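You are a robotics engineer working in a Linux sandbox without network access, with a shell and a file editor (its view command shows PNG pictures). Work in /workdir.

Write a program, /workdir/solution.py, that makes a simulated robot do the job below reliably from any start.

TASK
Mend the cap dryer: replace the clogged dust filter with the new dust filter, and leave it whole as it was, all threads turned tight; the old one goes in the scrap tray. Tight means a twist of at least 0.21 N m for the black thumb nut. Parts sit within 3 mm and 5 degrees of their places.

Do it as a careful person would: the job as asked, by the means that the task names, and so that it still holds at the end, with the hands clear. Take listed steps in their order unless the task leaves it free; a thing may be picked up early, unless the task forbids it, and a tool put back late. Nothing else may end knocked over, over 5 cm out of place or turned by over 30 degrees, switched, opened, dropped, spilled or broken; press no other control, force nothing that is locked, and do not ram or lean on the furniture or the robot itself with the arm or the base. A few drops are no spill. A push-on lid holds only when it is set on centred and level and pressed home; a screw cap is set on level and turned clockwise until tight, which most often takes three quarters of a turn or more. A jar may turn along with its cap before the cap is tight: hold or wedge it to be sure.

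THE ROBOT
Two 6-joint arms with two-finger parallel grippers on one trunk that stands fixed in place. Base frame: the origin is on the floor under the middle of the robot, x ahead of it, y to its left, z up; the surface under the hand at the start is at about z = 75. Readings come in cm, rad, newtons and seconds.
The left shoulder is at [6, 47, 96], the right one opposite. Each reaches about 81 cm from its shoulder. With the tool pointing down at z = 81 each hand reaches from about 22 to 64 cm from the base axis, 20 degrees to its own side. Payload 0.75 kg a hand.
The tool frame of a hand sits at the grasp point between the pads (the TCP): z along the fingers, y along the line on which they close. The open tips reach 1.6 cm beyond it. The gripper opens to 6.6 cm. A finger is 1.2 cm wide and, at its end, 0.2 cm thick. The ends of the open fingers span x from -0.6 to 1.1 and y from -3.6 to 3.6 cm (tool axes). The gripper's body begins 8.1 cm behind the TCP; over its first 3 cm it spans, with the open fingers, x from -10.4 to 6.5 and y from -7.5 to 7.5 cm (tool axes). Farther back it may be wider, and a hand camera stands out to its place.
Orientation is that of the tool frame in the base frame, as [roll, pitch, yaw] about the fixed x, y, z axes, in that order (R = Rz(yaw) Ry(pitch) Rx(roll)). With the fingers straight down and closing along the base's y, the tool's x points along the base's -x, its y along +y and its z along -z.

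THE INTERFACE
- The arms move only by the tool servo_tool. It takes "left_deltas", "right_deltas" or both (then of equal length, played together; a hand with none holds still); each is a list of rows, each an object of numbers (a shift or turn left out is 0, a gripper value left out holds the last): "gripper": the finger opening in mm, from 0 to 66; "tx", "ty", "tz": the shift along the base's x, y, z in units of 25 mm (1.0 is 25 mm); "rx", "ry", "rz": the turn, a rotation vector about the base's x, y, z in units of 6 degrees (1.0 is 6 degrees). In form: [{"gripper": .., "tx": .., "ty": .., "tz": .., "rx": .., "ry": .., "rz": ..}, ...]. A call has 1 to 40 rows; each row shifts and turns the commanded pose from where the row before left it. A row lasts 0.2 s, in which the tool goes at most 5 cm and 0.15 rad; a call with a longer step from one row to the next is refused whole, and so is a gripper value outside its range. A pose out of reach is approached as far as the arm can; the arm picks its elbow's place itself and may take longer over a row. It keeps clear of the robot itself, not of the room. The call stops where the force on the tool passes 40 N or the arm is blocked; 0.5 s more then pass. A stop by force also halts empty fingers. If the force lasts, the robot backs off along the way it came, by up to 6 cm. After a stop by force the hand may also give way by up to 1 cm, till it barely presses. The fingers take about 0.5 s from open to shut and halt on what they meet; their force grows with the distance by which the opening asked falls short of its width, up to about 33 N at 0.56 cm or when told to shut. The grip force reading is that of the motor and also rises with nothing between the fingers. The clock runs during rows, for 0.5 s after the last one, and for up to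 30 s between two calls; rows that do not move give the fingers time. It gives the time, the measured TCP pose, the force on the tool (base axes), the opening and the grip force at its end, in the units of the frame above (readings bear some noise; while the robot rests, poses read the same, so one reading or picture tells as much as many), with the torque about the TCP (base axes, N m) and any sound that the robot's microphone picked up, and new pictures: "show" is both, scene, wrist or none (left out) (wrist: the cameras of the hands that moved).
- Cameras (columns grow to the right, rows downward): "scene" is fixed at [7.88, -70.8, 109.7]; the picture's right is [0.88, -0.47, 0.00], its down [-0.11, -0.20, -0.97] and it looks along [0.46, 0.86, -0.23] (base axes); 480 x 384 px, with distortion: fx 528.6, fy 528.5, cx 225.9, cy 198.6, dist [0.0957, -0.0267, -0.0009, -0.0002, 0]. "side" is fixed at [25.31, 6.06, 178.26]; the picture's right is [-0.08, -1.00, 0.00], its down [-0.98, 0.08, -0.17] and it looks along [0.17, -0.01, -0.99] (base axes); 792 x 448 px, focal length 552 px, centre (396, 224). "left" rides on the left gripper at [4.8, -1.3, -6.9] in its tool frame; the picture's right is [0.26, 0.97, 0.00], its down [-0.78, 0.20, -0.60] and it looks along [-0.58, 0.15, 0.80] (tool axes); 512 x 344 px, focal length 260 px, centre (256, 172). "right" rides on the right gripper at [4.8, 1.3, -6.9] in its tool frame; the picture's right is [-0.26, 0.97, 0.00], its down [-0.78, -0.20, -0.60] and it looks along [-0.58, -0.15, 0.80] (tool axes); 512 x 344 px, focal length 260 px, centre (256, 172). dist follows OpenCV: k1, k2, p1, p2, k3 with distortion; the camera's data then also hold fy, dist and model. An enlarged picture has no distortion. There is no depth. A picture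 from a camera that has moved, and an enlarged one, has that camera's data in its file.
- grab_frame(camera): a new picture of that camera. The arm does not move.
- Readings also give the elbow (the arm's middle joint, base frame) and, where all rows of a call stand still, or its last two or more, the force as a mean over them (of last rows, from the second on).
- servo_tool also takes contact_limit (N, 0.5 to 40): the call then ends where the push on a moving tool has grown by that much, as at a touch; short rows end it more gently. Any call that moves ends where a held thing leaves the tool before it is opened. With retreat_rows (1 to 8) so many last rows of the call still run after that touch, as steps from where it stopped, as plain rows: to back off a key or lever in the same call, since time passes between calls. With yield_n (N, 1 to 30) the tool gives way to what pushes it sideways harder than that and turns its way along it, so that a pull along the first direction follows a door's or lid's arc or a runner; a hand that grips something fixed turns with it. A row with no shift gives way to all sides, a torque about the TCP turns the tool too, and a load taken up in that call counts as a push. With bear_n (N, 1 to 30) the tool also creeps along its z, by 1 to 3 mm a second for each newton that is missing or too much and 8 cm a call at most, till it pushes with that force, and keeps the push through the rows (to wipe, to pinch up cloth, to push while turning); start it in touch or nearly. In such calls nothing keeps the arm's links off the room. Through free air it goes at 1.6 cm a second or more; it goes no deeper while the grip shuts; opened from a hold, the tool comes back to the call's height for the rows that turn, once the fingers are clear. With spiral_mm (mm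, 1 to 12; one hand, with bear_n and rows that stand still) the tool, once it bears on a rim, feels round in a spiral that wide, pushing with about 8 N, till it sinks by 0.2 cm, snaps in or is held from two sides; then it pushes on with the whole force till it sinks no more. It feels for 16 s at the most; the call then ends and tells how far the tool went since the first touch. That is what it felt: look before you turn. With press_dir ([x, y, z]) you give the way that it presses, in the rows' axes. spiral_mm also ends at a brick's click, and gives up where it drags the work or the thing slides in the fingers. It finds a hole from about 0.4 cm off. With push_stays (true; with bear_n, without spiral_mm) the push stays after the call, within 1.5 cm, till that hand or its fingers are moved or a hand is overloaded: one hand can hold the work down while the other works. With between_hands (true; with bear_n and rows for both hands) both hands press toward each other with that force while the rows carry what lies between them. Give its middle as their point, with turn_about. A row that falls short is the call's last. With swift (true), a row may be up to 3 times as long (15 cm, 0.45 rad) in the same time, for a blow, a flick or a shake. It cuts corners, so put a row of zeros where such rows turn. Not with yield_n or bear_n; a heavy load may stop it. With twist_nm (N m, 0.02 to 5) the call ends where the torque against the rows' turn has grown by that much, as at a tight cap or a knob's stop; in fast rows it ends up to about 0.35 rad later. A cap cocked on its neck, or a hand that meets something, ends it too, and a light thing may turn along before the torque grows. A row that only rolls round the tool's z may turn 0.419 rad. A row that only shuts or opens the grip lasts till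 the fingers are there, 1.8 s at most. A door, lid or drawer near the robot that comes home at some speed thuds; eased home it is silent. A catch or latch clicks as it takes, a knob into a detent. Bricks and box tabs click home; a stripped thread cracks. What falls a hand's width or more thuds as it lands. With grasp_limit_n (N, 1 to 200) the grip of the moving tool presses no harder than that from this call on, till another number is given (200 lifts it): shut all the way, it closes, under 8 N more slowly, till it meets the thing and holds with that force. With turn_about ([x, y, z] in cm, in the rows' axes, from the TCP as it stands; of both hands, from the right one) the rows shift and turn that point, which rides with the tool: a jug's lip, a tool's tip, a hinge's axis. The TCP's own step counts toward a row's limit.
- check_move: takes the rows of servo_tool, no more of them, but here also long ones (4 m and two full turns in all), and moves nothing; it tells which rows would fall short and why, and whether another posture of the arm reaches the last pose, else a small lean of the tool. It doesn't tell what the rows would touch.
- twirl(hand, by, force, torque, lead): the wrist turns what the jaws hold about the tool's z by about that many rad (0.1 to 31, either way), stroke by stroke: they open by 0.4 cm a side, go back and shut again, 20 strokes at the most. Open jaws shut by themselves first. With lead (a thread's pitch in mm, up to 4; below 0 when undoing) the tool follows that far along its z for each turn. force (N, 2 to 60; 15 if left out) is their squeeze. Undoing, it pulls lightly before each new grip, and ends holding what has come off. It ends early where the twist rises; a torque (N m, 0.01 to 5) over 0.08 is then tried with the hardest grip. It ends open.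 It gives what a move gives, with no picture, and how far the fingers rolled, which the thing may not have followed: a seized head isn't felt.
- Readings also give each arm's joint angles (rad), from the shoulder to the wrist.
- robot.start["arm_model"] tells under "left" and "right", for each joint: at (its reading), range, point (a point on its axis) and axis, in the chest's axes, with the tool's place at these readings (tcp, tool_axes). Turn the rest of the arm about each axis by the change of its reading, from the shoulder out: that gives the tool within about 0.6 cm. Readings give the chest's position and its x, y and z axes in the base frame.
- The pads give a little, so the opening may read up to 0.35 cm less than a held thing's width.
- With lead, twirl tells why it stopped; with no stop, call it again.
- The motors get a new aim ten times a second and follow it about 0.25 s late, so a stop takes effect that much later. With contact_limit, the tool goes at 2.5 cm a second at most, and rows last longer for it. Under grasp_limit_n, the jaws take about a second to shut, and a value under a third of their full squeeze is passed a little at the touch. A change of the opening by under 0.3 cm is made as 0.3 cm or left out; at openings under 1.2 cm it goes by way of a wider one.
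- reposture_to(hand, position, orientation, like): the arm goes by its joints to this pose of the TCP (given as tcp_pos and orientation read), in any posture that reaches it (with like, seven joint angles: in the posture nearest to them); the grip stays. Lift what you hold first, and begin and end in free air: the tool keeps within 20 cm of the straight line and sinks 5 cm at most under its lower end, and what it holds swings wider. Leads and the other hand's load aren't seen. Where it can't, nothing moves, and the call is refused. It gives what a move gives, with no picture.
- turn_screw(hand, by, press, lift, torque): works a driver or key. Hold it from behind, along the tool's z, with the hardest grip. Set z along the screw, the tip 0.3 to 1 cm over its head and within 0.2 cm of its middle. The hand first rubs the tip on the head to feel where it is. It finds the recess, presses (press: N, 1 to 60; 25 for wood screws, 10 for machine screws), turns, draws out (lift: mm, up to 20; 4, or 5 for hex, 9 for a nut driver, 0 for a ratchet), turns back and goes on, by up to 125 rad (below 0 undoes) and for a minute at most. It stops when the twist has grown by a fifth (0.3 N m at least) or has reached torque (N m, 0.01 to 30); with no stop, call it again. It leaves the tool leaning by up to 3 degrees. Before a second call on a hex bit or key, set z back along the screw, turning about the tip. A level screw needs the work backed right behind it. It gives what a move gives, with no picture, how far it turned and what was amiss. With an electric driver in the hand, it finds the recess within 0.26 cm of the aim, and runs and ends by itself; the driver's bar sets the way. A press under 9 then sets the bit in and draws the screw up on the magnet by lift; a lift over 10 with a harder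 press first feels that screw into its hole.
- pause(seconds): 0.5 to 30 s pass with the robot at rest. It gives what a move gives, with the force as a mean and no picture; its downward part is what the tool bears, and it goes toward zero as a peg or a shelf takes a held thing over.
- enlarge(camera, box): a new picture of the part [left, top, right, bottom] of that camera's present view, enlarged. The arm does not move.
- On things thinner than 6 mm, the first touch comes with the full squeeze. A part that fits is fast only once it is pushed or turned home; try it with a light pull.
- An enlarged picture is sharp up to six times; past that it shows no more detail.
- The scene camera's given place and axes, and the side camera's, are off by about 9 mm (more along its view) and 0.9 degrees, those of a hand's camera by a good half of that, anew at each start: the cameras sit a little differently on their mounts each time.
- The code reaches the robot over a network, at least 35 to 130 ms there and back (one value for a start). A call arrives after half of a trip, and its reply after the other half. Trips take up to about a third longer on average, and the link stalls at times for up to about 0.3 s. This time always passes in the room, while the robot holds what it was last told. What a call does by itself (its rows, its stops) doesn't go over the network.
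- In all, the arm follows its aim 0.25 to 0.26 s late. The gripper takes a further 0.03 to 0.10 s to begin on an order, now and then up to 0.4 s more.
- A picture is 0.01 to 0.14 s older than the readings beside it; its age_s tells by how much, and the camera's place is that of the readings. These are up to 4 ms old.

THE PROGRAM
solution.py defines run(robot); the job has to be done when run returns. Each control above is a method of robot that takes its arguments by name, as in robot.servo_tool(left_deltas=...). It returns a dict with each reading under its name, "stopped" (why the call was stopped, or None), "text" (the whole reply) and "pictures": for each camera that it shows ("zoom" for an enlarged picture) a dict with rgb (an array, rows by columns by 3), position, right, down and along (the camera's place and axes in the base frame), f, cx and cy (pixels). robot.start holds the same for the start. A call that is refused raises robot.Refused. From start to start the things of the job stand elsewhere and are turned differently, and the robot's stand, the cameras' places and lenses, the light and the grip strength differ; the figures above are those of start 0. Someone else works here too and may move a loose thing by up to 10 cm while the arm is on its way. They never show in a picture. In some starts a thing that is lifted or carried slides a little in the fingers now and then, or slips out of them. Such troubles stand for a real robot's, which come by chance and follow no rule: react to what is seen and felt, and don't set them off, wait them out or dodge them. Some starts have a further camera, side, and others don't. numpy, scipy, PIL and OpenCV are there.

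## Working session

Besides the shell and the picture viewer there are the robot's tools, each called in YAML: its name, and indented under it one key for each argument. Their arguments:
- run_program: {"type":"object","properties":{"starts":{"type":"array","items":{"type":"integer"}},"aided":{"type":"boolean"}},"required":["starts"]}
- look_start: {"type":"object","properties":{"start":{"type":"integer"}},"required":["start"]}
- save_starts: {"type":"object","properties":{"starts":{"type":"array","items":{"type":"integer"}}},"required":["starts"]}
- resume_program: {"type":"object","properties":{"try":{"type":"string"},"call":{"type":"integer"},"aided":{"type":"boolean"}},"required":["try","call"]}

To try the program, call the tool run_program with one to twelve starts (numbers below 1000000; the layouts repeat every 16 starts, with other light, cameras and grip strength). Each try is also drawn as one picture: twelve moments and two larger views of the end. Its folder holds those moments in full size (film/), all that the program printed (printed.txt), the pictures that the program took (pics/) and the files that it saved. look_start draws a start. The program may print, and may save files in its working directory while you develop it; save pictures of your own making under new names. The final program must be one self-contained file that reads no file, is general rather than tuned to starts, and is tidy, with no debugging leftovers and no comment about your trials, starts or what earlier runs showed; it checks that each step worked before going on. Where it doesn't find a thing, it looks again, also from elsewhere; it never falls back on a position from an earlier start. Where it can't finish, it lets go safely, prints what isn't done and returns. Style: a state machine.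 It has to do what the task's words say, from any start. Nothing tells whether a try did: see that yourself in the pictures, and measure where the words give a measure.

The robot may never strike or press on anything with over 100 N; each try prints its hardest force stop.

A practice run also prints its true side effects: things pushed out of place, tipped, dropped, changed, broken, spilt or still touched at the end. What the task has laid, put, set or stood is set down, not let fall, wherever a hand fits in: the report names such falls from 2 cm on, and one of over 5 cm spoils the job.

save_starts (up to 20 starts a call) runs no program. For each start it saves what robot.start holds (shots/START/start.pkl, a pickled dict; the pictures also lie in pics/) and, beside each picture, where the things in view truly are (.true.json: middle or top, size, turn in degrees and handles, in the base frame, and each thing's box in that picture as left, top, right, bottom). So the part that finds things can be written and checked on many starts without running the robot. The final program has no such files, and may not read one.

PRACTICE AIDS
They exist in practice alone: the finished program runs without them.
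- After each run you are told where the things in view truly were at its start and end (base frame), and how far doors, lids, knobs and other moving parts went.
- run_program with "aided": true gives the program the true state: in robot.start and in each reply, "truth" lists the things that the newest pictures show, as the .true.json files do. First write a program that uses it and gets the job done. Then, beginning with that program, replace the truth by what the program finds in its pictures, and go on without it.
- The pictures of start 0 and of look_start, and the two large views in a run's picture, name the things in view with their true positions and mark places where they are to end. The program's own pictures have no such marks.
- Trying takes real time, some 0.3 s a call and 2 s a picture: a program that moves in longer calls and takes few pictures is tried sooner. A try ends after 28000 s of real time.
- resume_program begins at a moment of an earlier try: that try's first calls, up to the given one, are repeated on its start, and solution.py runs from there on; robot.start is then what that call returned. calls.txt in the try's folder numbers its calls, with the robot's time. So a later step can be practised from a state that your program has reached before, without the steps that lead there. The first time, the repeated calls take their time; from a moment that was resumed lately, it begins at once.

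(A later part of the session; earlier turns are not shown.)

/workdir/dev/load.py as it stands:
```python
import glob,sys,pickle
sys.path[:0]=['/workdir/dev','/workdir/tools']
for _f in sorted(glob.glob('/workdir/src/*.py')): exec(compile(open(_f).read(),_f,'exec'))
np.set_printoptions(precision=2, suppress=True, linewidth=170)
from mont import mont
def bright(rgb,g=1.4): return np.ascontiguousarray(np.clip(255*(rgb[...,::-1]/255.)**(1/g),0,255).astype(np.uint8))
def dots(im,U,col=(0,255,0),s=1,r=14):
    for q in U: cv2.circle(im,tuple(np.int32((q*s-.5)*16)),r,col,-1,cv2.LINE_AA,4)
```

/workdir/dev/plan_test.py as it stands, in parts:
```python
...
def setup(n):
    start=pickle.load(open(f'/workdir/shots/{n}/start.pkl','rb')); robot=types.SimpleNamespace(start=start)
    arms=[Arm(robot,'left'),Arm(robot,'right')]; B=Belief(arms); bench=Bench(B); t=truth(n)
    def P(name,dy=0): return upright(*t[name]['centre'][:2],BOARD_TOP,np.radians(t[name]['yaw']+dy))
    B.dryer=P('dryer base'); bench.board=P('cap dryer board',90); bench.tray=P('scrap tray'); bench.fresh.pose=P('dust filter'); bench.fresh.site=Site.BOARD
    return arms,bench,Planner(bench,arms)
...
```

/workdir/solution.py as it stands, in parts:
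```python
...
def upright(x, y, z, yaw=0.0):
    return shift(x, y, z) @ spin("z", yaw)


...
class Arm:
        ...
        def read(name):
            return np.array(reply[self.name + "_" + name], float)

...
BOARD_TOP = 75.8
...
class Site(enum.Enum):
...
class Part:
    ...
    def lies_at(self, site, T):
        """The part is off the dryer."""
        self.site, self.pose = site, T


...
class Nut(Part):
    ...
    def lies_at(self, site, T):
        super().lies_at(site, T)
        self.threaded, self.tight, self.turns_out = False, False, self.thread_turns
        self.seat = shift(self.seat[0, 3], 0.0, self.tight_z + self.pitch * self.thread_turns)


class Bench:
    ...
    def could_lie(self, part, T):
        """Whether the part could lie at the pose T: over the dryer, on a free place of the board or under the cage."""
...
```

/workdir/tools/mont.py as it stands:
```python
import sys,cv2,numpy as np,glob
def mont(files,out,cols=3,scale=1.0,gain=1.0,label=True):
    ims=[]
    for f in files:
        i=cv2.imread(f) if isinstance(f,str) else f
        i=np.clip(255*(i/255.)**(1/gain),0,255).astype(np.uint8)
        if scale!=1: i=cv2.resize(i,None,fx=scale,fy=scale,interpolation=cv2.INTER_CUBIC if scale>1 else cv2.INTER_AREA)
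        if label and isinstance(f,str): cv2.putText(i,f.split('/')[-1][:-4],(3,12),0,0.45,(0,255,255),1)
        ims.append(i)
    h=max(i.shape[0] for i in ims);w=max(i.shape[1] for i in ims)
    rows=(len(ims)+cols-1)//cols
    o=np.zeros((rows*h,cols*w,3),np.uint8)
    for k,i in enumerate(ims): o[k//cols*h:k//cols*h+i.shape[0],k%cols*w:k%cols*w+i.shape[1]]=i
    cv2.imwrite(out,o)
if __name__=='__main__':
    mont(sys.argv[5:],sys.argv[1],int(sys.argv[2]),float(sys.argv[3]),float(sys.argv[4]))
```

run_program:
  starts: [286,287,288,289,290,291,292,293,294,295]
  aided: false

```text
start 286: the program ran to its end; ended at 1901 s after 1056 calls; force stops 0; side effects: none; picture: runs/061_start286/film.png
truly, at the start (base frame, cm): dryer base middle [29.0, 3.3, 81.5], turned -86.0 degrees; dust filter middle [33.0, 20.8, 77.0], turned -94.0 degrees; air hood middle [29.0, 3.3, 88.0], turned -86.0 degrees; dome cage middle [29.0, 3.3, 93.1], turned -86.0 degrees; black thumb nut middle [28.4, 11.5, 82.5], turned -86.0 degrees; black thumb nut middle [29.6, -4.8, 82.5], turned -86.0 degrees; dryer scrap top [40.6, -16.9, 76.2], turned 161.0 degrees; scrap tray middle [40.6, -16.9, 77.0], turned 161.0 degrees; cap dryer board middle [36.0, 0.2, 75.4], turned -90.0 degrees; box lid middle [51.3, 50.8, 85.0], turned -88.0 degrees; baseball cap middle [54.4, 50.4, 82.4], its own corners [[41.5, 58.4, 78.8], [41.5, 44.1, 77.7], [62.3, 43.0, 81.0], [62.0, 56.6, 83.2]], 71% lying open; cap dryer leaflet middle [68.0, -1.8, 88.3], turned -96.0 degrees; baseball cap middle [52.2, 51.4, 79.9], its own corners [[37.3, 58.0, 76.5], [38.3, 43.0, 76.3], [59.3, 43.8, 76.5], [65.0, 60.7, 81.2]], 68% lying open; storage box middle [51.3, 50.8, 80.0], turned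 -88.0 degrees; cap brush middle [45.9, -42.8, 76.6], turned -62.0 degrees
truly, at the end (base frame, cm): dryer base middle [29.8, 3.1, 81.5], turned -88.0 degrees; dust filter middle [29.8, 3.1, 82.5], turned -1.0 degrees; air hood middle [29.7, 3.0, 88.0], turned -87.0 degrees; dome cage middle [29.7, 2.9, 93.1], turned -88.0 degrees; black thumb nut middle [29.4, 11.3, 82.5], turned -88.0 degrees; black thumb nut middle [30.1, -5.1, 82.5], turned -168.0 degrees; clogged dust filter middle [41.1, -17.2, 77.4], turned 154.0 degrees; dryer scrap top [40.8, -16.8, 76.2], turned 161.0 degrees; box lid middle [51.3, 50.8, 85.0], turned -88.0 degrees; baseball cap middle [54.4, 50.4, 82.4], its own corners [[41.5, 58.4, 78.8], [41.5, 44.1, 77.7], [62.3, 43.0, 81.0], [62.0, 56.6, 83.2]], 71% lying open; cap brush middle [45.9, -42.8, 76.6], turned -62.0 degrees; baseball cap middle [52.2, 51.4, 79.9], its own corners [[37.3, 58.0, 76.5], [38.3, 43.0, 76.3], [59.3, 43.8, 76.5], [65.0, 60.7, 81.2]], 68% lying open; storage box middle [51.3, 50.8, 80.0], turned -88.0 degrees; lint roller roll middle [47.2, -60.7, 77.6], turned to 0.0 degrees (shut 0.0, open 360.0); scrap tray middle [40.8, -16.8, 77.0], turned 161.0 degrees
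truly, parts that move: lint roller roll turns from 0 (shut) to 360 (open) degrees: 0 at the start, 0 to 0 on the way, 0 at the end
The new dust filter is in, the dryer is whole with both nuts tight, and the old filter is in the tray.

start 287: the program ran to its end; ended at 1940 s after 1018 calls; force stops 0; side effects: none; picture: runs/061_start287/film.png
truly, at the start (base frame, cm): dryer base middle [31.3, 5.1, 81.5], turned -101.0 degrees; dust filter middle [34.8, 32.2, 77.0], turned 87.0 degrees; air hood middle [31.3, 5.1, 88.0], turned -101.0 degrees; dome cage middle [31.3, 5.1, 93.1], turned -101.0 degrees; black thumb nut middle [32.9, 13.1, 82.5], turned -101.0 degrees; black thumb nut middle [29.7, -3.0, 82.5], turned -101.0 degrees; dryer scrap top [47.8, -17.4, 76.2], turned -91.0 degrees; cap dryer board middle [38.2, 7.3, 75.4], turned -91.0 degrees; scrap tray middle [47.8, -17.4, 77.0], turned -91.0 degrees; cap dryer leaflet middle [70.8, 16.3, 88.3], turned -85.0 degrees; cap brush middle [45.9, -37.8, 76.6], turned -62.0 degrees; box lid middle [51.3, 55.8, 85.0], turned -88.0 degrees; baseball cap middle [54.4, 55.5, 82.4], its own corners [[41.5, 63.4, 78.8], [41.5, 49.1, 77.7], [62.3, 48.0, 81.0], [62.0, 61.6, 83.2]], 71% lying open; baseball cap middle [52.2, 56.4, 79.9], its own corners [[37.3, 63.0, 76.5], [38.3, 48.0, 76.3], [59.3, 48.8, 76.5], [65.0, 65.7, 81.2]], 68% lying open
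truly, at the end (base frame, cm): dryer base middle [31.9, 4.4, 81.5], turned -100.0 degrees; dust filter middle [31.9, 4.3, 82.5], turned 168.0 degrees; charcoal filter middle [31.9, 4.4, 84.8], turned -101.0 degrees; filter guard middle [42.7, 25.6, 76.9], turned -60.0 degrees; air hood middle [47.3, 13.8, 82.5], turned -75.0 degrees; dome cage middle [29.5, -16.6, 79.7], turned 135.0 degrees; black thumb nut middle [33.8, 21.0, 76.5], turned -144.0 degrees; black thumb nut middle [43.4, -5.0, 76.5], turned -110.0 degrees; clogged dust filter middle [47.2, -16.8, 77.4], turned -162.0 degrees; dryer scrap top [47.9, -17.3, 76.2], turned -91.0 degrees; box lid middle [51.3, 55.8, 85.0], turned -88.0 degrees; cap brush middle [45.9, -37.8, 76.6], turned -62.0 degrees; baseball cap middle [54.4, 55.5, 82.4], its own corners [[41.5, 63.4, 78.8], [41.5, 49.1, 77.7], [62.3, 48.0, 81.0], [62.0, 61.6, 83.2]], 71% lying open; lint roller roll middle [47.2, -55.7, 77.6], turned to 0.0 degrees (shut 0.0, open 360.0); baseball cap middle [52.2, 56.4, 79.9], its own corners [[37.3, 63.0, 76.5], [38.3, 48.0, 76.3], [59.3, 48.8, 76.5], [65.0, 65.7, 81.2]], 68% lying open; storage box middle [51.3, 55.8, 80.0], turned -88.0 degrees
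truly, parts that move: lint roller roll turns from 0 (shut) to 360 (open) degrees: 0 at the start, 0 to 0 on the way, 0 at the end
Stopped, because the filter guard isn't where it was. Not done: filter guard to the dryer; air hood to the dryer; second thumb nut to the dryer; first thumb nut to the dryer; dome cage to the dryer.

start 288: the program ran to its end; ended at 2111 s after 1305 calls; force stops 0; side effects: none; picture: runs/061_start288/film.png
truly, at the start (base frame, cm): dryer base middle [44.8, 5.8, 81.5], turned -51.0 degrees; dust filter middle [35.2, 32.6, 77.0], turned 12.0 degrees; air hood middle [44.8, 5.8, 88.0], turned -51.0 degrees; dome cage middle [44.8, 5.8, 93.1], turned -51.0 degrees; black thumb nut middle [39.6, 12.2, 82.5], turned -51.0 degrees; black thumb nut middle [50.0, -0.5, 82.5], turned -51.0 degrees; dryer scrap top [55.1, -19.8, 76.2], turned -90.0 degrees; cap dryer board middle [45.0, 4.7, 75.4], turned -90.0 degrees; scrap tray middle [55.1, -19.8, 77.0], turned -90.0 degrees; cap brush middle [55.9, -37.8, 76.6], turned -62.0 degrees
truly, at the end (base frame, cm): dryer base middle [45.2, 4.9, 81.5], turned -58.0 degrees; dust filter middle [45.2, 4.9, 82.5], turned 130.0 degrees; air hood middle [45.2, 4.8, 88.0], turned -58.0 degrees; dome cage middle [45.1, 4.8, 93.1], turned -58.0 degrees; black thumb nut middle [40.9, 11.9, 82.5], turned 67.0 degrees; black thumb nut middle [49.5, -2.1, 82.5], turned -145.0 degrees; clogged dust filter middle [55.6, -19.9, 77.4], turned -146.0 degrees; dryer scrap top [55.7, -19.0, 76.2], turned -89.0 degrees; box lid middle [61.3, 55.8, 85.0], turned -88.0 degrees; cap brush middle [55.9, -37.8, 76.6], turned -62.0 degrees
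truly, parts that move: lint roller roll turns from 0 (shut) to 360 (open) degrees: 0 at the start, 0 to 0 on the way, 0 at the end
The new dust filter is in, the dryer is whole with both nuts tight, and the old filter is in the tray.

start 289: the program ran to its end; ended at 2160 s after 1229 calls; force stops 0; side effects: none; picture: runs/061_start289/film.png
truly, at the start (base frame, cm): dryer base middle [45.5, 12.4, 81.5], turned -84.0 degrees; dust filter middle [31.6, 27.0, 77.0], turned -139.0 degrees; air hood middle [45.5, 12.4, 88.0], turned -84.0 degrees; dome cage middle [45.5, 12.4, 93.1], turned -84.0 degrees; black thumb nut middle [44.7, 20.6, 82.5], turned -84.0 degrees; black thumb nut middle [46.3, 4.2, 82.5], turned -84.0 degrees; dryer scrap top [50.3, -24.3, 76.2], turned -90.0 degrees; cap dryer board middle [40.1, 0.1, 75.4], turned -90.0 degrees; scrap tray middle [50.3, -24.3, 77.0], turned -90.0 degrees
truly, at the end (base frame, cm): dryer base middle [44.2, 12.9, 81.5], turned -84.0 degrees; dust filter middle [44.1, 12.9, 82.5], turned -43.0 degrees; air hood middle [44.2, 12.8, 88.0], turned -83.0 degrees; dome cage middle [44.3, 12.8, 93.1], turned -84.0 degrees; black thumb nut middle [43.3, 21.0, 82.5], turned -142.0 degrees; black thumb nut middle [45.1, 4.7, 82.5], turned 179.0 degrees; clogged dust filter middle [50.8, -24.7, 77.4], turned 150.0 degrees; dryer scrap top [50.6, -24.6, 76.2], turned -90.0 degrees; box lid middle [56.3, 50.8, 85.0], turned -88.0 degrees; cap brush middle [50.9, -42.8, 76.6], turned -62.0 degrees; baseball cap middle [59.4, 50.4, 82.4], its own corners [[46.5, 58.4, 78.8], [46.5, 44.1, 77.7], [67.3, 43.0, 81.0], [67.0, 56.6, 83.2]], 71% lying open; baseball cap middle [57.2, 51.4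, 79.9], its own corners [[42.3, 58.0, 76.5], [43.3, 43.0, 76.3], [64.3, 43.8, 76.5], [70.0, 60.7, 81.2]], 68% lying open; storage box middle [56.3, 50.8, 80.0], turned -88.0 degrees; scrap tray middle [50.6, -24.6, 77.0], turned -90.0 degrees
truly, parts that move: lint roller roll turns from 0 (shut) to 360 (open) degrees: 0 at the start, 0 to 0 on the way, 0 at the end
The new dust filter is in, the dryer is whole with both nuts tight, and the old filter is in the tray.

start 290: the program ran to its end; ended at 2389 s after 1454 calls; force stops 0; side effects: none; picture: runs/061_start290/film.png
truly, at the start (base frame, cm): dryer base middle [48.3, 7.7, 81.5], turned -88.0 degrees; dust filter middle [34.9, 30.7, 77.0], turned 142.0 degrees; air hood middle [48.3, 7.7, 88.0], turned -88.0 degrees; dome cage middle [48.3, 7.7, 93.1], turned -88.0 degrees; black thumb nut middle [48.0, 15.9, 82.5], turned -88.0 degrees; black thumb nut middle [48.6, -0.5, 82.5], turned -88.0 degrees; dryer scrap top [51.2, -14.7, 76.2], turned -91.0 degrees; cap dryer board middle [41.5, 9.9, 75.4], turned -91.0 degrees; scrap tray middle [51.2, -14.7, 77.0], turned -91.0 degrees; cap dryer leaflet middle [73.5, 21.7, 88.3], turned -87.0 degrees
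truly, at the end (base frame, cm): dryer base middle [47.9, 7.7, 81.5], turned -85.0 degrees; dust filter middle [47.9, 7.7, 82.5], turned -125.0 degrees; air hood middle [48.0, 7.6, 88.0], turned -84.0 degrees; dome cage middle [47.8, 7.6, 93.1], turned -86.0 degrees; black thumb nut middle [47.2, 15.8, 82.5], turned -146.0 degrees; black thumb nut middle [48.7, -0.5, 82.5], turned -80.0 degrees; clogged dust filter middle [51.6, -14.1, 77.4], turned -177.0 degrees; dryer scrap top [51.5, -14.2, 76.2], turned -91.0 degrees; lint roller roll middle [52.2, -50.7, 77.6], turned to 0.0 degrees (shut 0.0, open 360.0); cap brush middle [50.9, -32.8, 76.6], turned -62.0 degrees; box lid middle [56.3, 60.8, 85.0], turned -88.0 degrees; lint roller middle [51.5, -55.8, 77.6], turned 82.0 degrees; baseball cap middle [59.4, 60.4, 82.4], its own corners [[46.5, 68.4, 78.8], [46.5, 54.1, 77.7], [67.3, 53.0, 81.0], [67.0, 66.6, 83.2]], 71% lying open; baseball cap middle [57.2, 61.4, 79.9], its own corners [[42.3, 68.0, 76.5], [43.3, 53.0, 76.3], [64.3, 53.8, 76.5], [70.0, 70.7, 81.2]], 68% lying open
truly, parts that move: lint roller roll turns from 0 (shut) to 360 (open) degrees: 0 at the start, 0 to 0 on the way, 0 at the end
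The new dust filter is in, the dryer is whole with both nuts tight, and the old filter is in the tray.

start 291: the program ran to its end; ended at 2073 s after 1201 calls; force stops 0; side effects: none; picture: runs/061_start291/film.png
truly, at the start (base frame, cm): dryer base middle [36.7, -8.9, 81.5], turned -98.0 degrees; dust filter middle [36.0, 21.9, 77.0], turned 78.0 degrees; air hood middle [36.7, -8.9, 88.0], turned -98.0 degrees; dome cage middle [36.7, -8.9, 93.1], turned -98.0 degrees; black thumb nut middle [37.8, -0.8, 82.5], turned -98.0 degrees; black thumb nut middle [35.5, -17.0, 82.5], turned -98.0 degrees; dryer scrap top [53.5, -27.2, 76.2], turned -89.0 degrees; cap dryer board middle [43.1, -2.8, 75.4], turned -89.0 degrees; scrap tray middle [53.5, -27.2, 77.0], turned -89.0 degrees; cap dryer leaflet middle [76.0, 1.5, 88.3], turned -84.0 degrees
truly, at the end (base frame, cm): dryer base middle [36.6, -11.6, 81.5], turned -97.0 degrees; dust filter middle [36.6, -11.7, 82.5], turned -18.0 degrees; charcoal filter middle [36.6, -11.7, 84.8], turned -102.0 degrees; filter guard middle [36.6, -11.7, 86.6], turned -108.0 degrees; air hood middle [36.5, -11.7, 88.0], turned -97.0 degrees; dome cage middle [36.6, -11.8, 93.1], turned -97.0 degrees; black thumb nut middle [37.6, -3.5, 82.5], turned -152.0 degrees; black thumb nut middle [35.6, -19.8, 82.5], turned -64.0 degrees; clogged dust filter middle [53.3, -27.7, 77.4], turned -15.0 degrees; dryer scrap top [53.7, -27.3, 76.2], turned -89.0 degrees; box lid middle [56.3, 45.8, 85.0], turned -88.0 degrees; baseball cap middle [59.4, 45.5, 82.4], its own corners [[46.5, 53.4, 78.8], [46.5, 39.1, 77.7], [67.3, 38.0, 81.0], [67.0, 51.6, 83.2]], 71% lying open; cap brush middle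 [50.9, -47.8, 76.6], turned -62.0 degrees; baseball cap middle [57.2, 46.4, 79.9], its own corners [[42.3, 53.0, 76.5], [43.3, 38.0, 76.3], [64.3, 38.8, 76.5], [70.0, 55.7, 81.2]], 68% lying open; baseball cap middle [56.9, 46.4, 79.6], its own corners [[43.3, 53.6, 75.6], [43.9, 38.2, 75.6], [64.7, 40.3, 76.4], [64.8, 53.9, 76.6]], 70% lying open; storage box middle [56.3, 45.8, 80.0], turned -88.0 degrees
truly, parts that move: lint roller roll turns from 0 (shut) to 360 (open) degrees: 0 at the start, 0 to 0 on the way, 0 at the end
The new dust filter is in, the dryer is whole with both nuts tight, and the old filter is in the tray.

start 292: the program ran to its end; ended at 1964 s after 1026 calls; force stops 0; side effects: none; picture: runs/061_start292/film.png
truly, at the start (base frame, cm): dryer base middle [34.0, 10.4, 81.5], turned -103.0 degrees; dust filter middle [29.4, 32.5, 77.0], turned 156.0 degrees; air hood middle [34.0, 10.4, 88.0], turned -103.0 degrees; dome cage middle [34.0, 10.4, 93.1], turned -103.0 degrees; black thumb nut middle [35.9, 18.4, 82.5], turned -103.0 degrees; black thumb nut middle [32.2, 2.4, 82.5], turned -103.0 degrees; dryer scrap top [46.4, -11.9, 76.2], turned -90.0 degrees; scrap tray middle [46.4, -11.9, 77.0], turned -90.0 degrees; cap dryer board middle [36.6, 12.6, 75.4], turned -90.0 degrees; box lid middle [51.3, 60.8, 85.0], turned -88.0 degrees; baseball cap middle [54.4, 60.4, 82.4], its own corners [[41.5, 68.4, 78.8], [41.5, 54.1, 77.7], [62.3, 53.0, 81.0], [62.0, 66.6, 83.2]], 71% lying open; baseball cap middle [52.2, 61.4, 79.9], its own corners [[37.3, 68.0, 76.5], [38.3, 53.0, 76.3], [59.3, 53.8, 76.5], [65.0, 70.7, 81.2]], 68% lying open; storage box middle [51.3, 60.8, 80.0], turned -88.0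 degrees; cap brush middle [45.9, -32.8, 76.6], turned -62.0 degrees
truly, at the end (base frame, cm): dryer base middle [33.7, 11.0, 81.5], turned -103.0 degrees; dust filter middle [33.7, 11.0, 82.5], turned -118.0 degrees; air hood middle [33.6, 11.1, 88.0], turned -103.0 degrees; dome cage middle [33.6, 11.1, 93.1], turned -103.0 degrees; black thumb nut middle [35.6, 18.9, 82.5], turned -38.0 degrees; black thumb nut middle [31.8, 3.0, 82.5], turned -111.0 degrees; clogged dust filter middle [46.7, -11.6, 77.4], turned 162.0 degrees; dryer scrap top [46.5, -12.1, 76.2], turned -91.0 degrees; box lid middle [51.3, 60.8, 85.0], turned -88.0 degrees; lint roller roll middle [47.2, -50.7, 77.6], turned to 0.0 degrees (shut 0.0, open 360.0); cap brush middle [45.9, -32.8, 76.6], turned -62.0 degrees; baseball cap middle [54.4, 60.4, 82.4], its own corners [[41.5, 68.4, 78.8], [41.5, 54.1, 77.7], [62.3, 53.0, 81.0], [62.0, 66.6, 83.2]], 71% lying open; lint roller middle [46.5, -55.8, 77.6], turned 82.0 degrees; baseball cap middle [52.2, 61.4, 79.9], its own corners [[37.3, 68.0, 76.5], [38.3, 53.0, 76.3], [59.3, 53.8, 76.5], [65.0, 70.7, 81.2]], 68% lying open; baseball cap middle [51.9, 61.4, 79.6], its own corners [[38.3, 68.6, 75.6], [38.9, 53.2, 75.6], [59.7, 55.3, 76.4], [59.8, 68.9, 76.6]], 70% lying open; storage box middle [51.3, 60.8, 80.0], turned -88.0 degrees
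truly, parts that move: lint roller roll turns from 0 (shut) to 360 (open) degrees: 0 at the start, 0 to 0 on the way, 0 at the end
The new dust filter is in, the dryer is whole with both nuts tight, and the old filter is in the tray.

start 293: the program ran to its end; ended at 1933 s after 1105 calls; force stops 0; side effects: none; picture: runs/061_start293/film.png
truly, at the start (base frame, cm): dryer base middle [39.2, 5.7, 81.5], turned -134.0 degrees; dust filter middle [36.9, 36.1, 77.0], turned -165.0 degrees; air hood middle [39.2, 5.7, 88.0], turned -134.0 degrees; dome cage middle [39.2, 5.7, 93.1], turned -134.0 degrees; black thumb nut middle [45.0, 11.6, 82.5], turned -134.0 degrees; black thumb nut middle [33.5, -0.1, 82.5], turned -134.0 degrees; dryer scrap top [49.7, -13.4, 76.2], turned -90.0 degrees; scrap tray middle [49.7, -13.4, 77.0], turned -90.0 degrees; cap dryer board middle [39.8, 11.2, 75.4], turned -90.0 degrees; cap brush middle [50.9, -32.8, 76.6], turned -62.0 degrees
truly, at the end (base frame, cm): dryer base middle [39.2, 5.9, 81.5], turned -132.0 degrees; dust filter middle [39.2, 5.9, 82.5], turned -118.0 degrees; air hood middle [39.3, 5.7, 88.0], turned -132.0 degrees; dome cage middle [39.2, 5.7, 93.1], turned -132.0 degrees; black thumb nut middle [44.8, 11.9, 82.5], turned -174.0 degrees; black thumb nut middle [33.7, -0.2, 82.5], turned 86.0 degrees; clogged dust filter middle [50.4, -13.7, 77.4], turned 135.0 degrees; dryer scrap top [50.4, -13.9, 76.2], turned -90.0 degrees; lint roller roll middle [52.2, -50.7, 77.6], turned to 0.0 degrees (shut 0.0, open 360.0); cap brush middle [50.9, -32.8, 76.6], turned -62.0 degrees; lint roller middle [51.5, -55.8, 77.6], turned 82.0 degrees; box lid middle [56.3, 60.8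, 85.0], turned -88.0 degrees; baseball cap middle [59.4, 60.4, 82.4], its own corners [[46.5, 68.4, 78.8], [46.5, 54.1, 77.7], [67.3, 53.0, 81.0], [67.0, 66.6, 83.2]], 71% lying open
truly, parts that move: lint roller roll turns from 0 (shut) to 360 (open) degrees: 0 at the start, 0 to 0 on the way, 0 at the end
The new dust filter is in, the dryer is whole with both nuts tight, and the old filter is in the tray.

start 294: the program ran to its end; ended at 2984 s after 2185 calls; force stops 0; side effects: none; picture: runs/061_start294/film.png
truly, at the start (base frame, cm): dryer base middle [49.4, 9.4, 81.5], turned -95.0 degrees; dust filter middle [42.6, 28.6, 77.0], turned 171.0 degrees; air hood middle [49.4, 9.4, 88.0], turned -95.0 degrees; dome cage middle [49.4, 9.4, 93.1], turned -95.0 degrees; black thumb nut middle [50.0, 17.5, 82.5], turned -95.0 degrees; black thumb nut middle [48.7, 1.2, 82.5], turned -95.0 degrees; dryer scrap top [50.9, -20.0, 76.2], turned -91.0 degrees; cap dryer board middle [41.4, 4.7, 75.4], turned -91.0 degrees; scrap tray middle [50.9, -20.0, 77.0], turned -91.0 degrees
truly, at the end (base frame, cm): dryer base middle [47.7, 9.6, 81.5], turned -104.0 degrees; dust filter middle [47.7, 9.7, 82.5], turned -114.0 degrees; air hood middle [47.6, 9.6, 88.0], turned -104.0 degrees; dome cage middle [47.6, 9.6, 93.1], turned -104.0 degrees; black thumb nut middle [49.8, 17.6, 82.5], turned -79.0 degrees; black thumb nut middle [45.7, 1.7, 82.5], turned -73.0 degrees; clogged dust filter middle [52.4, -19.0, 77.4], turned -132.0 degrees; dryer scrap top [51.8, -19.0, 76.2], turned -91.0 degrees; box lid middle [56.3, 50.8, 85.0], turned -88.0 degrees; cap brush middle [50.9, -42.8, 76.6], turned -62.0 degrees; baseball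 cap middle [59.4, 50.5, 82.4], its own corners [[46.5, 58.4, 78.8], [46.5, 44.1, 77.7], [67.3, 43.0, 81.0], [67.0, 56.6, 83.2]], 71% lying open; baseball cap middle [57.2, 51.4, 79.9], its own corners [[42.3, 58.0, 76.5], [43.3, 43.0, 76.3], [64.3, 43.8, 76.5], [70.0, 60.7, 81.2]], 68% lying open; baseball cap middle [56.9, 51.4, 79.6], its own corners [[43.3, 58.6, 75.6], [43.9, 43.2, 75.6], [64.7, 45.3, 76.4], [64.8, 58.9, 76.6]], 70% lying open; storage box middle [56.3, 50.8, 80.0], turned -88.0 degrees; lint roller roll middle [52.2, -60.7, 77.6], turned to 0.0 degrees (shut 0.0, open 360.0)
truly, parts that move: lint roller roll turns from 0 (shut) to 360 (open) degrees: 0 at the start, 0 to 0 on the way, 0 at the end
The new dust filter is in, the dryer is whole with both nuts tight, and the old filter is in the tray.

start 295: the program ran to its end; ended at 2044 s after 1105 calls; force stops 0; side effects: none; picture: runs/061_start295/film.png
truly, at the start (base frame, cm): dryer base middle [36.8, 8.6, 81.5], turned -94.0 degrees; dust filter middle [35.6, 27.6, 77.0], turned -3.0 degrees; air hood middle [36.8, 8.6, 88.0], turned -94.0 degrees; dome cage middle [36.8, 8.6, 93.1], turned -94.0 degrees; black thumb nut middle [37.4, 16.8, 82.5], turned -94.0 degrees; black thumb nut middle [36.2, 0.4, 82.5], turned -94.0 degrees; dryer scrap top [53.6, -20.1, 76.2], turned -90.0 degrees; cap dryer board middle [43.5, 4.4, 75.4], turned -90.0 degrees; box lid middle [56.3, 50.8, 85.0], turned -88.0 degrees; scrap tray middle [53.6, -20.1, 77.0], turned -90.0 degrees; baseball cap middle [59.4, 50.5, 82.4], its own corners [[46.5, 58.4, 78.8], [46.5, 44.1, 77.7], [67.3, 43.0, 81.0], [67.0, 56.6, 83.2]], 71% lying open; baseball cap middle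 [57.2, 51.4, 79.9], its own corners [[42.3, 58.0, 76.5], [43.3, 43.0, 76.3], [64.3, 43.8, 76.5], [70.0, 60.7, 81.2]], 68% lying open
truly, at the end (base frame, cm): dryer base middle [35.9, 10.0, 81.5], turned -94.0 degrees; dust filter middle [35.9, 10.0, 82.5], turned 79.0 degrees; air hood middle [35.8, 10.1, 88.0], turned -94.0 degrees; dome cage middle [35.7, 10.1, 93.1], turned -94.0 degrees; black thumb nut middle [36.4, 18.2, 82.5], turned 159.0 degrees; black thumb nut middle [35.4, 1.8, 82.5], turned -170.0 degrees; clogged dust filter middle [54.1, -19.3, 77.4], turned 166.0 degrees; dryer scrap top [53.7, -20.1, 76.2], turned -90.0 degrees; box lid middle [56.3, 50.8, 85.0], turned -88.0 degrees; baseball cap middle [59.4, 50.5, 82.4], its own corners [[46.5, 58.4, 78.8], [46.5, 44.1, 77.7], [67.3, 43.0, 81.0], [67.0, 56.6, 83.2]], 71% lying open; cap brush middle [50.9, -42.8, 76.6], turned -62.0 degrees; baseball cap middle [57.2, 51.4, 79.9], its own corners [[42.3, 58.0, 76.5], [43.3, 43.0, 76.3], [64.3, 43.8, 76.5], [70.0, 60.7, 81.2]], 68% lying open; storage box middle [56.3, 50.8, 80.0], turned -88.0 degrees
truly, parts that move: lint roller roll turns from 0 (shut) to 360 (open) degrees: 0 at the start, 0 to 0 on the way, 0 at the end
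The new dust filter is in, the dryer is whole with both nuts tight, and the old filter is in the tray.
```

```bash
cd /workdir; cmp solution.py runs/061_start295/solution.py && echo "solution.py is what ran"; P=runs/061_start287/pics; ls $P | grep png | wc -l; F=$(ls $P/*.png | sort -V | tail -75 | awk 'NR%3==0'); python3 tools/mont.py /tmp/m287.png 5 0.62 1.5 $F
```

```text
solution.py is what ran
235
```

View /tmp/m287.png

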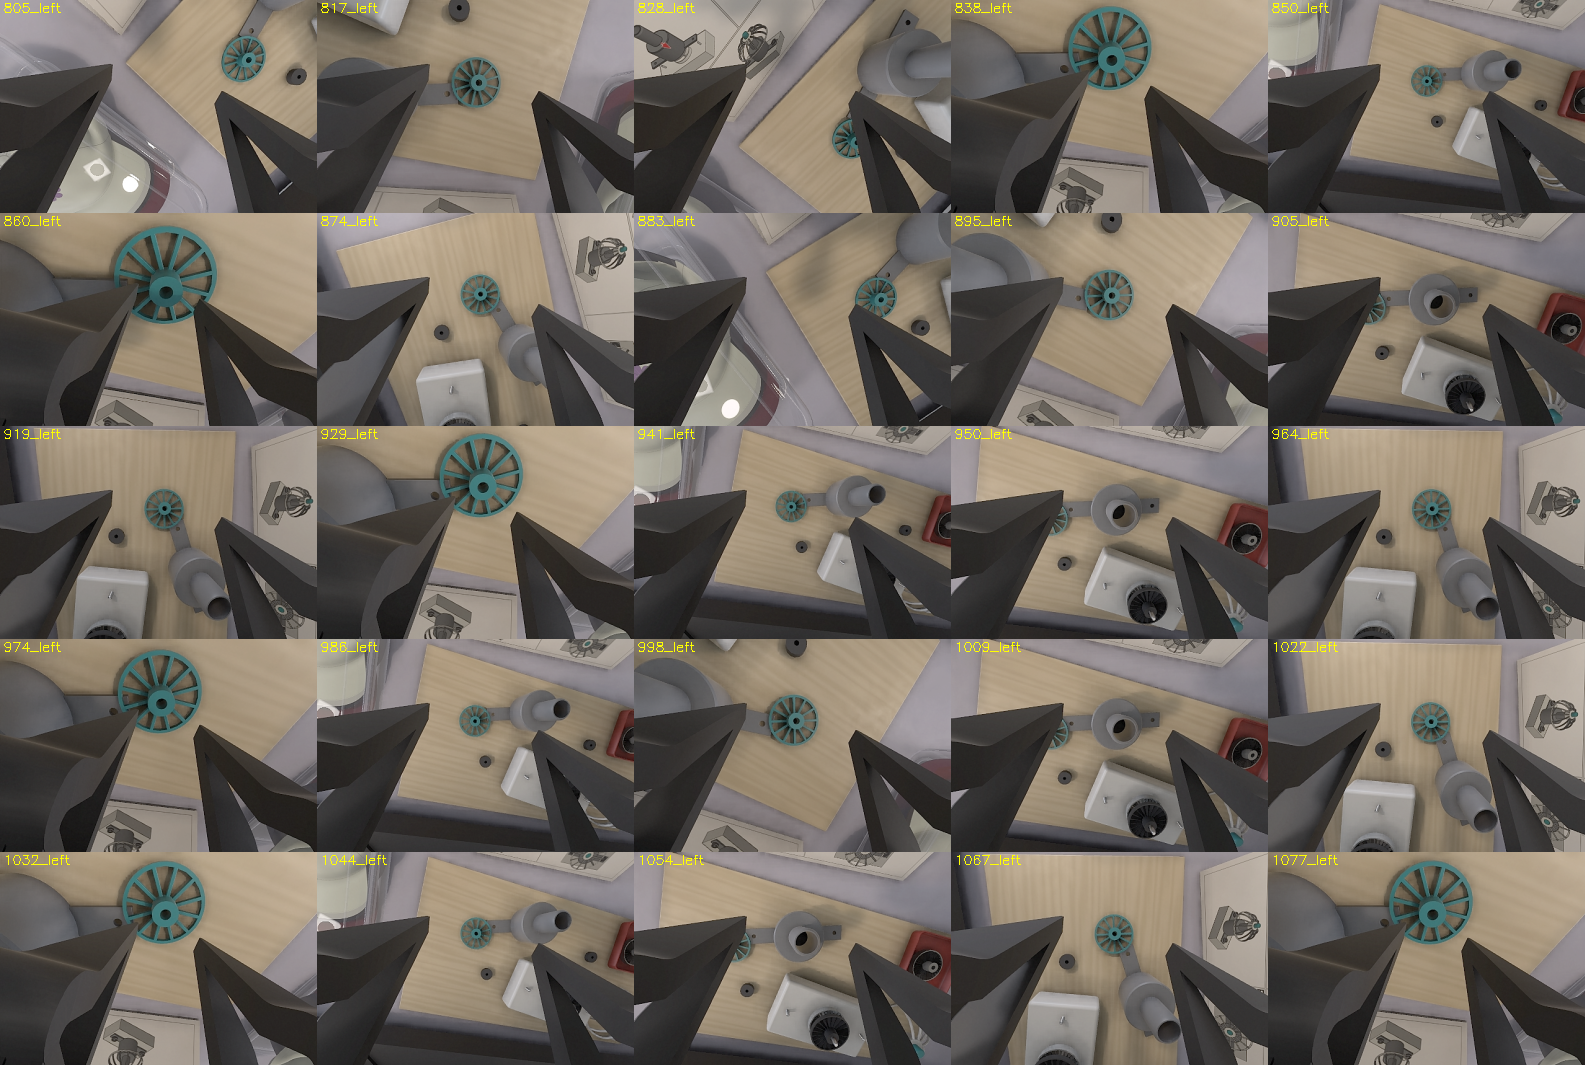

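View /workdir/runs/061_start294/film.png

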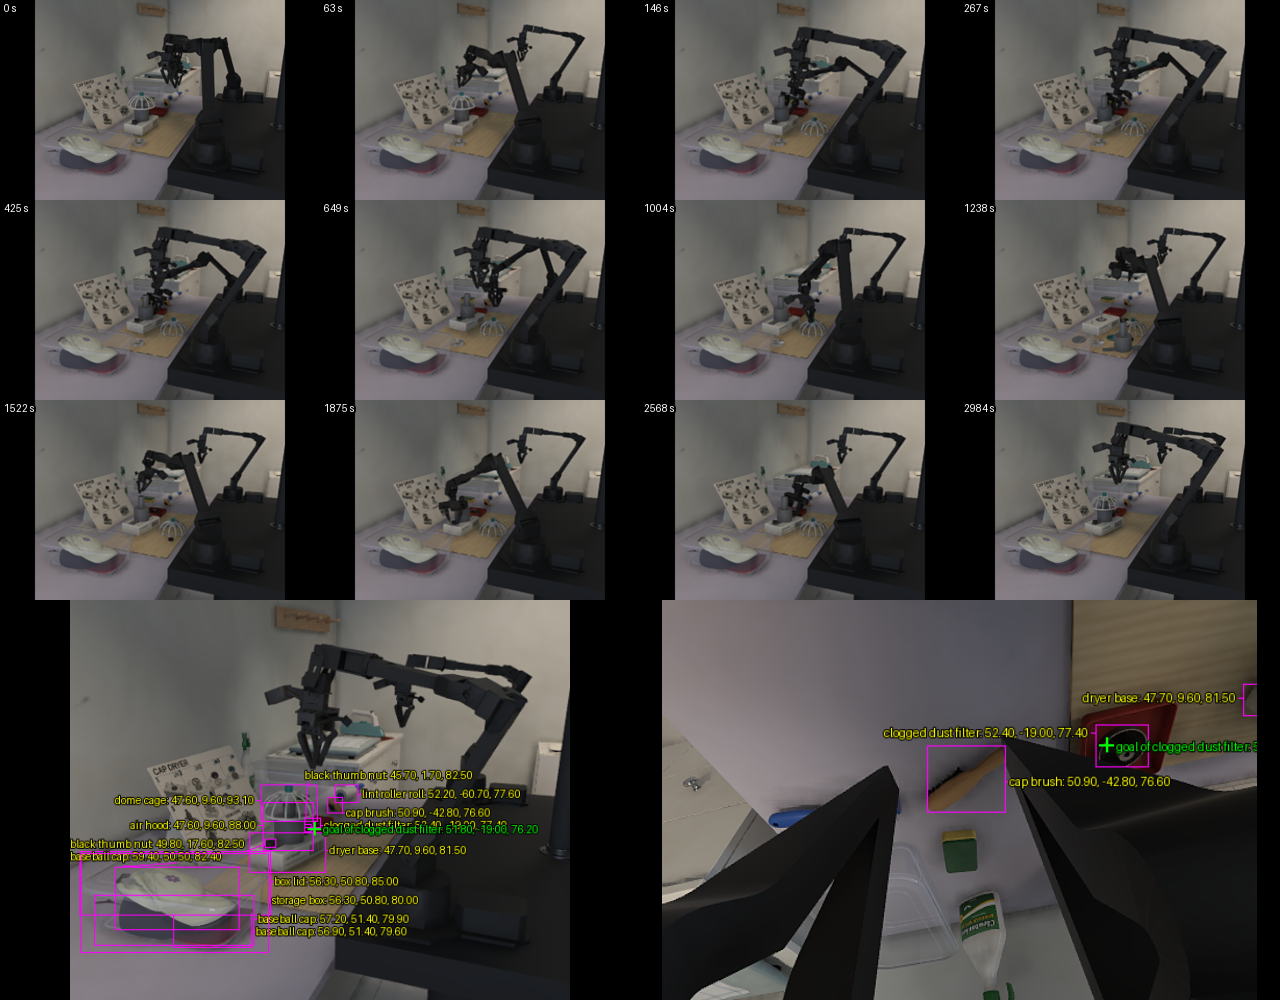

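```bash
cd /workdir; P=runs/061_start287/pics; F=$(ls $P/*.png | sort -V | sed -n '96,155p' | awk 'NR%2==0'); python3 tools/mont.py /tmp/m287b.png 6 0.52 1.5 $F
```

```text
(no output)
```

View /tmp/m287b.png

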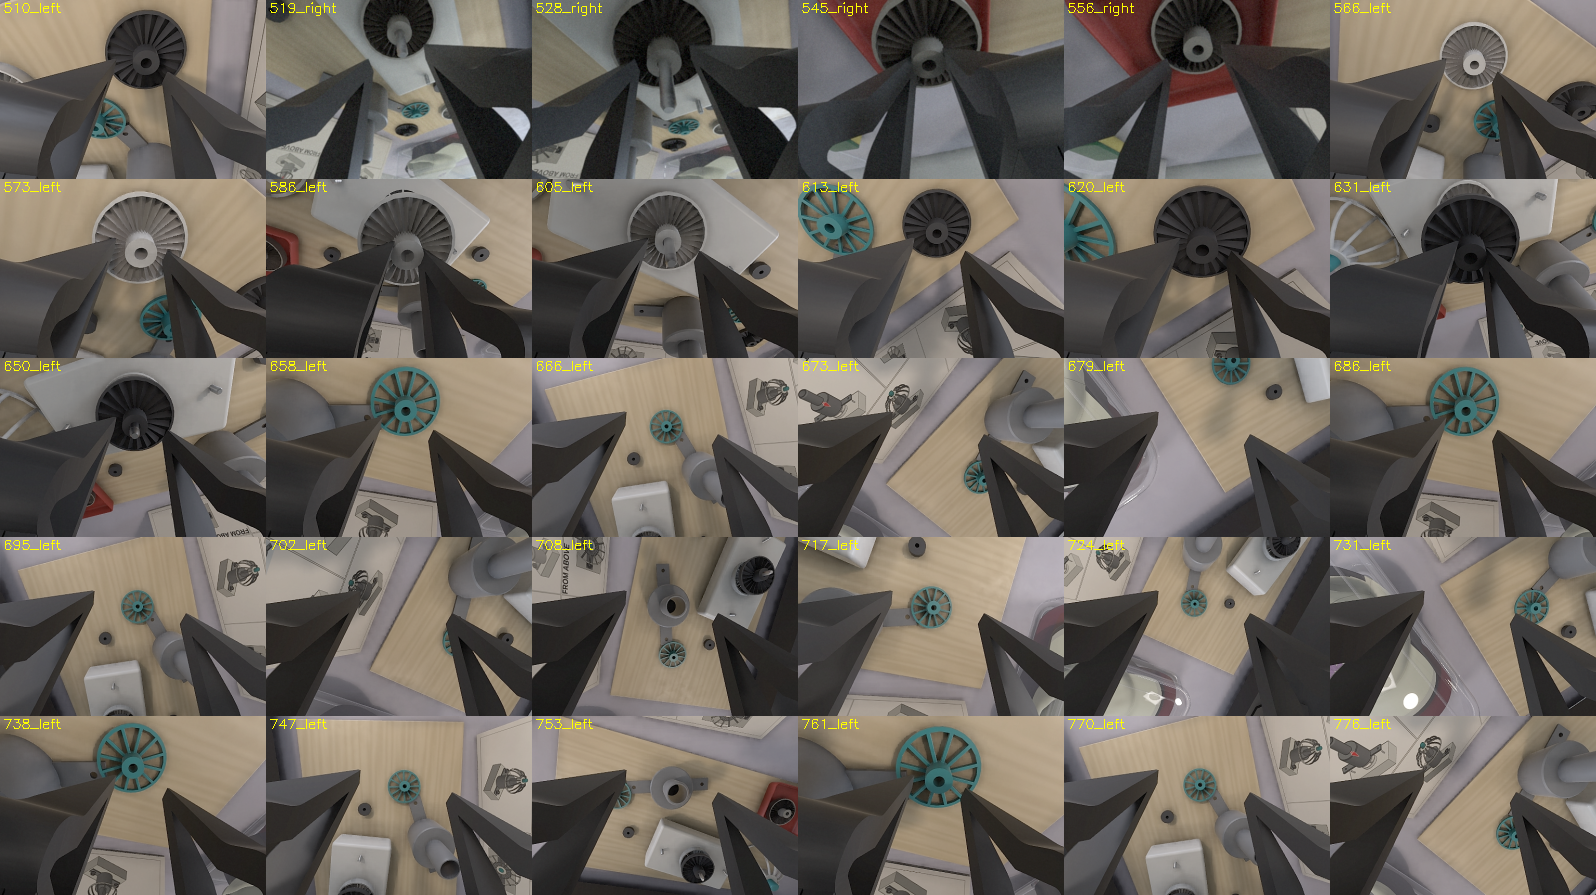

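```bash
cd /workdir; P=runs/061_start287/pics; F=$(ls $P/*.png | sort -V | sed -n '77,96p'); python3 tools/mont.py /tmp/m287c.png 5 0.6 1.5 $F
cat > dev/t287.py <<'E'
exec(open('/workdir/dev/plan_test.py').read().split("\nif __name__")[0])
arms,b,pl=setup(15)
b.belief.dryer=upright(31.9,4.4,BOARD_TOP,np.radians(-100))
b.hood.lies_at(Site.BOARD,upright(47.3,13.8,BOARD_TOP,np.radians(-75)))
for d in (-0.2,-0.1,0,0.1,0.2):
    T=upright(42.7-0.26*d,25.6+0.97*d,BOARD_TOP+0.25)
    print('guard %+.1f cm from the hood: could_lie'%d,b.could_lie(b.guard,T))
E
timeout 60 python3 dev/t287.py; cmp solution.py runs/061_start295/solution.py && echo unchanged
```

```text
guard -0.2 cm from the hood: could_lie False
guard -0.1 cm from the hood: could_lie False
guard +0.0 cm from the hood: could_lie True
guard +0.1 cm from the hood: could_lie True
guard +0.2 cm from the hood: could_lie True
unchanged
```

View /tmp/m287c.png

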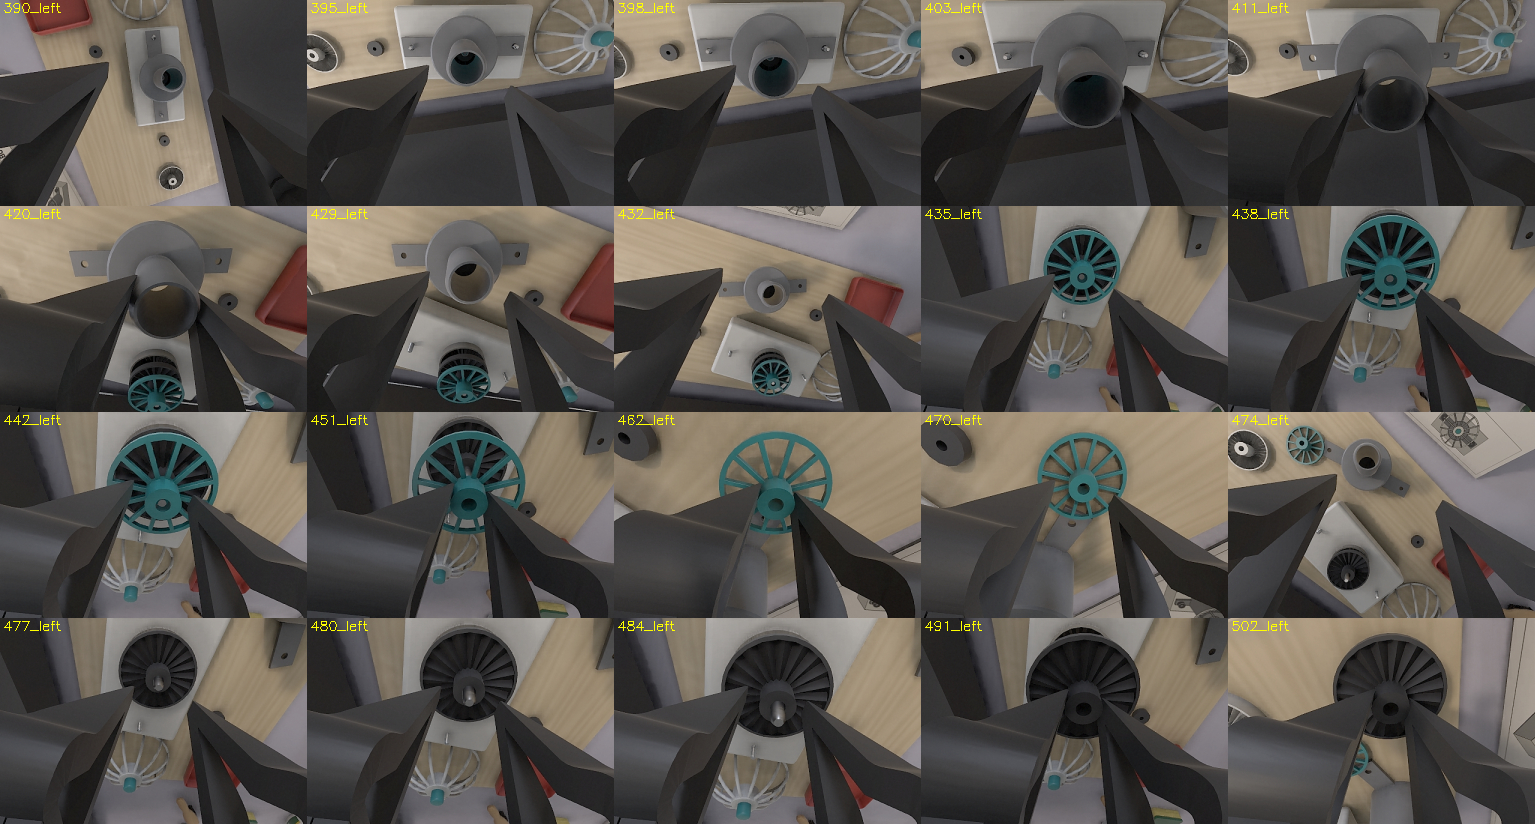

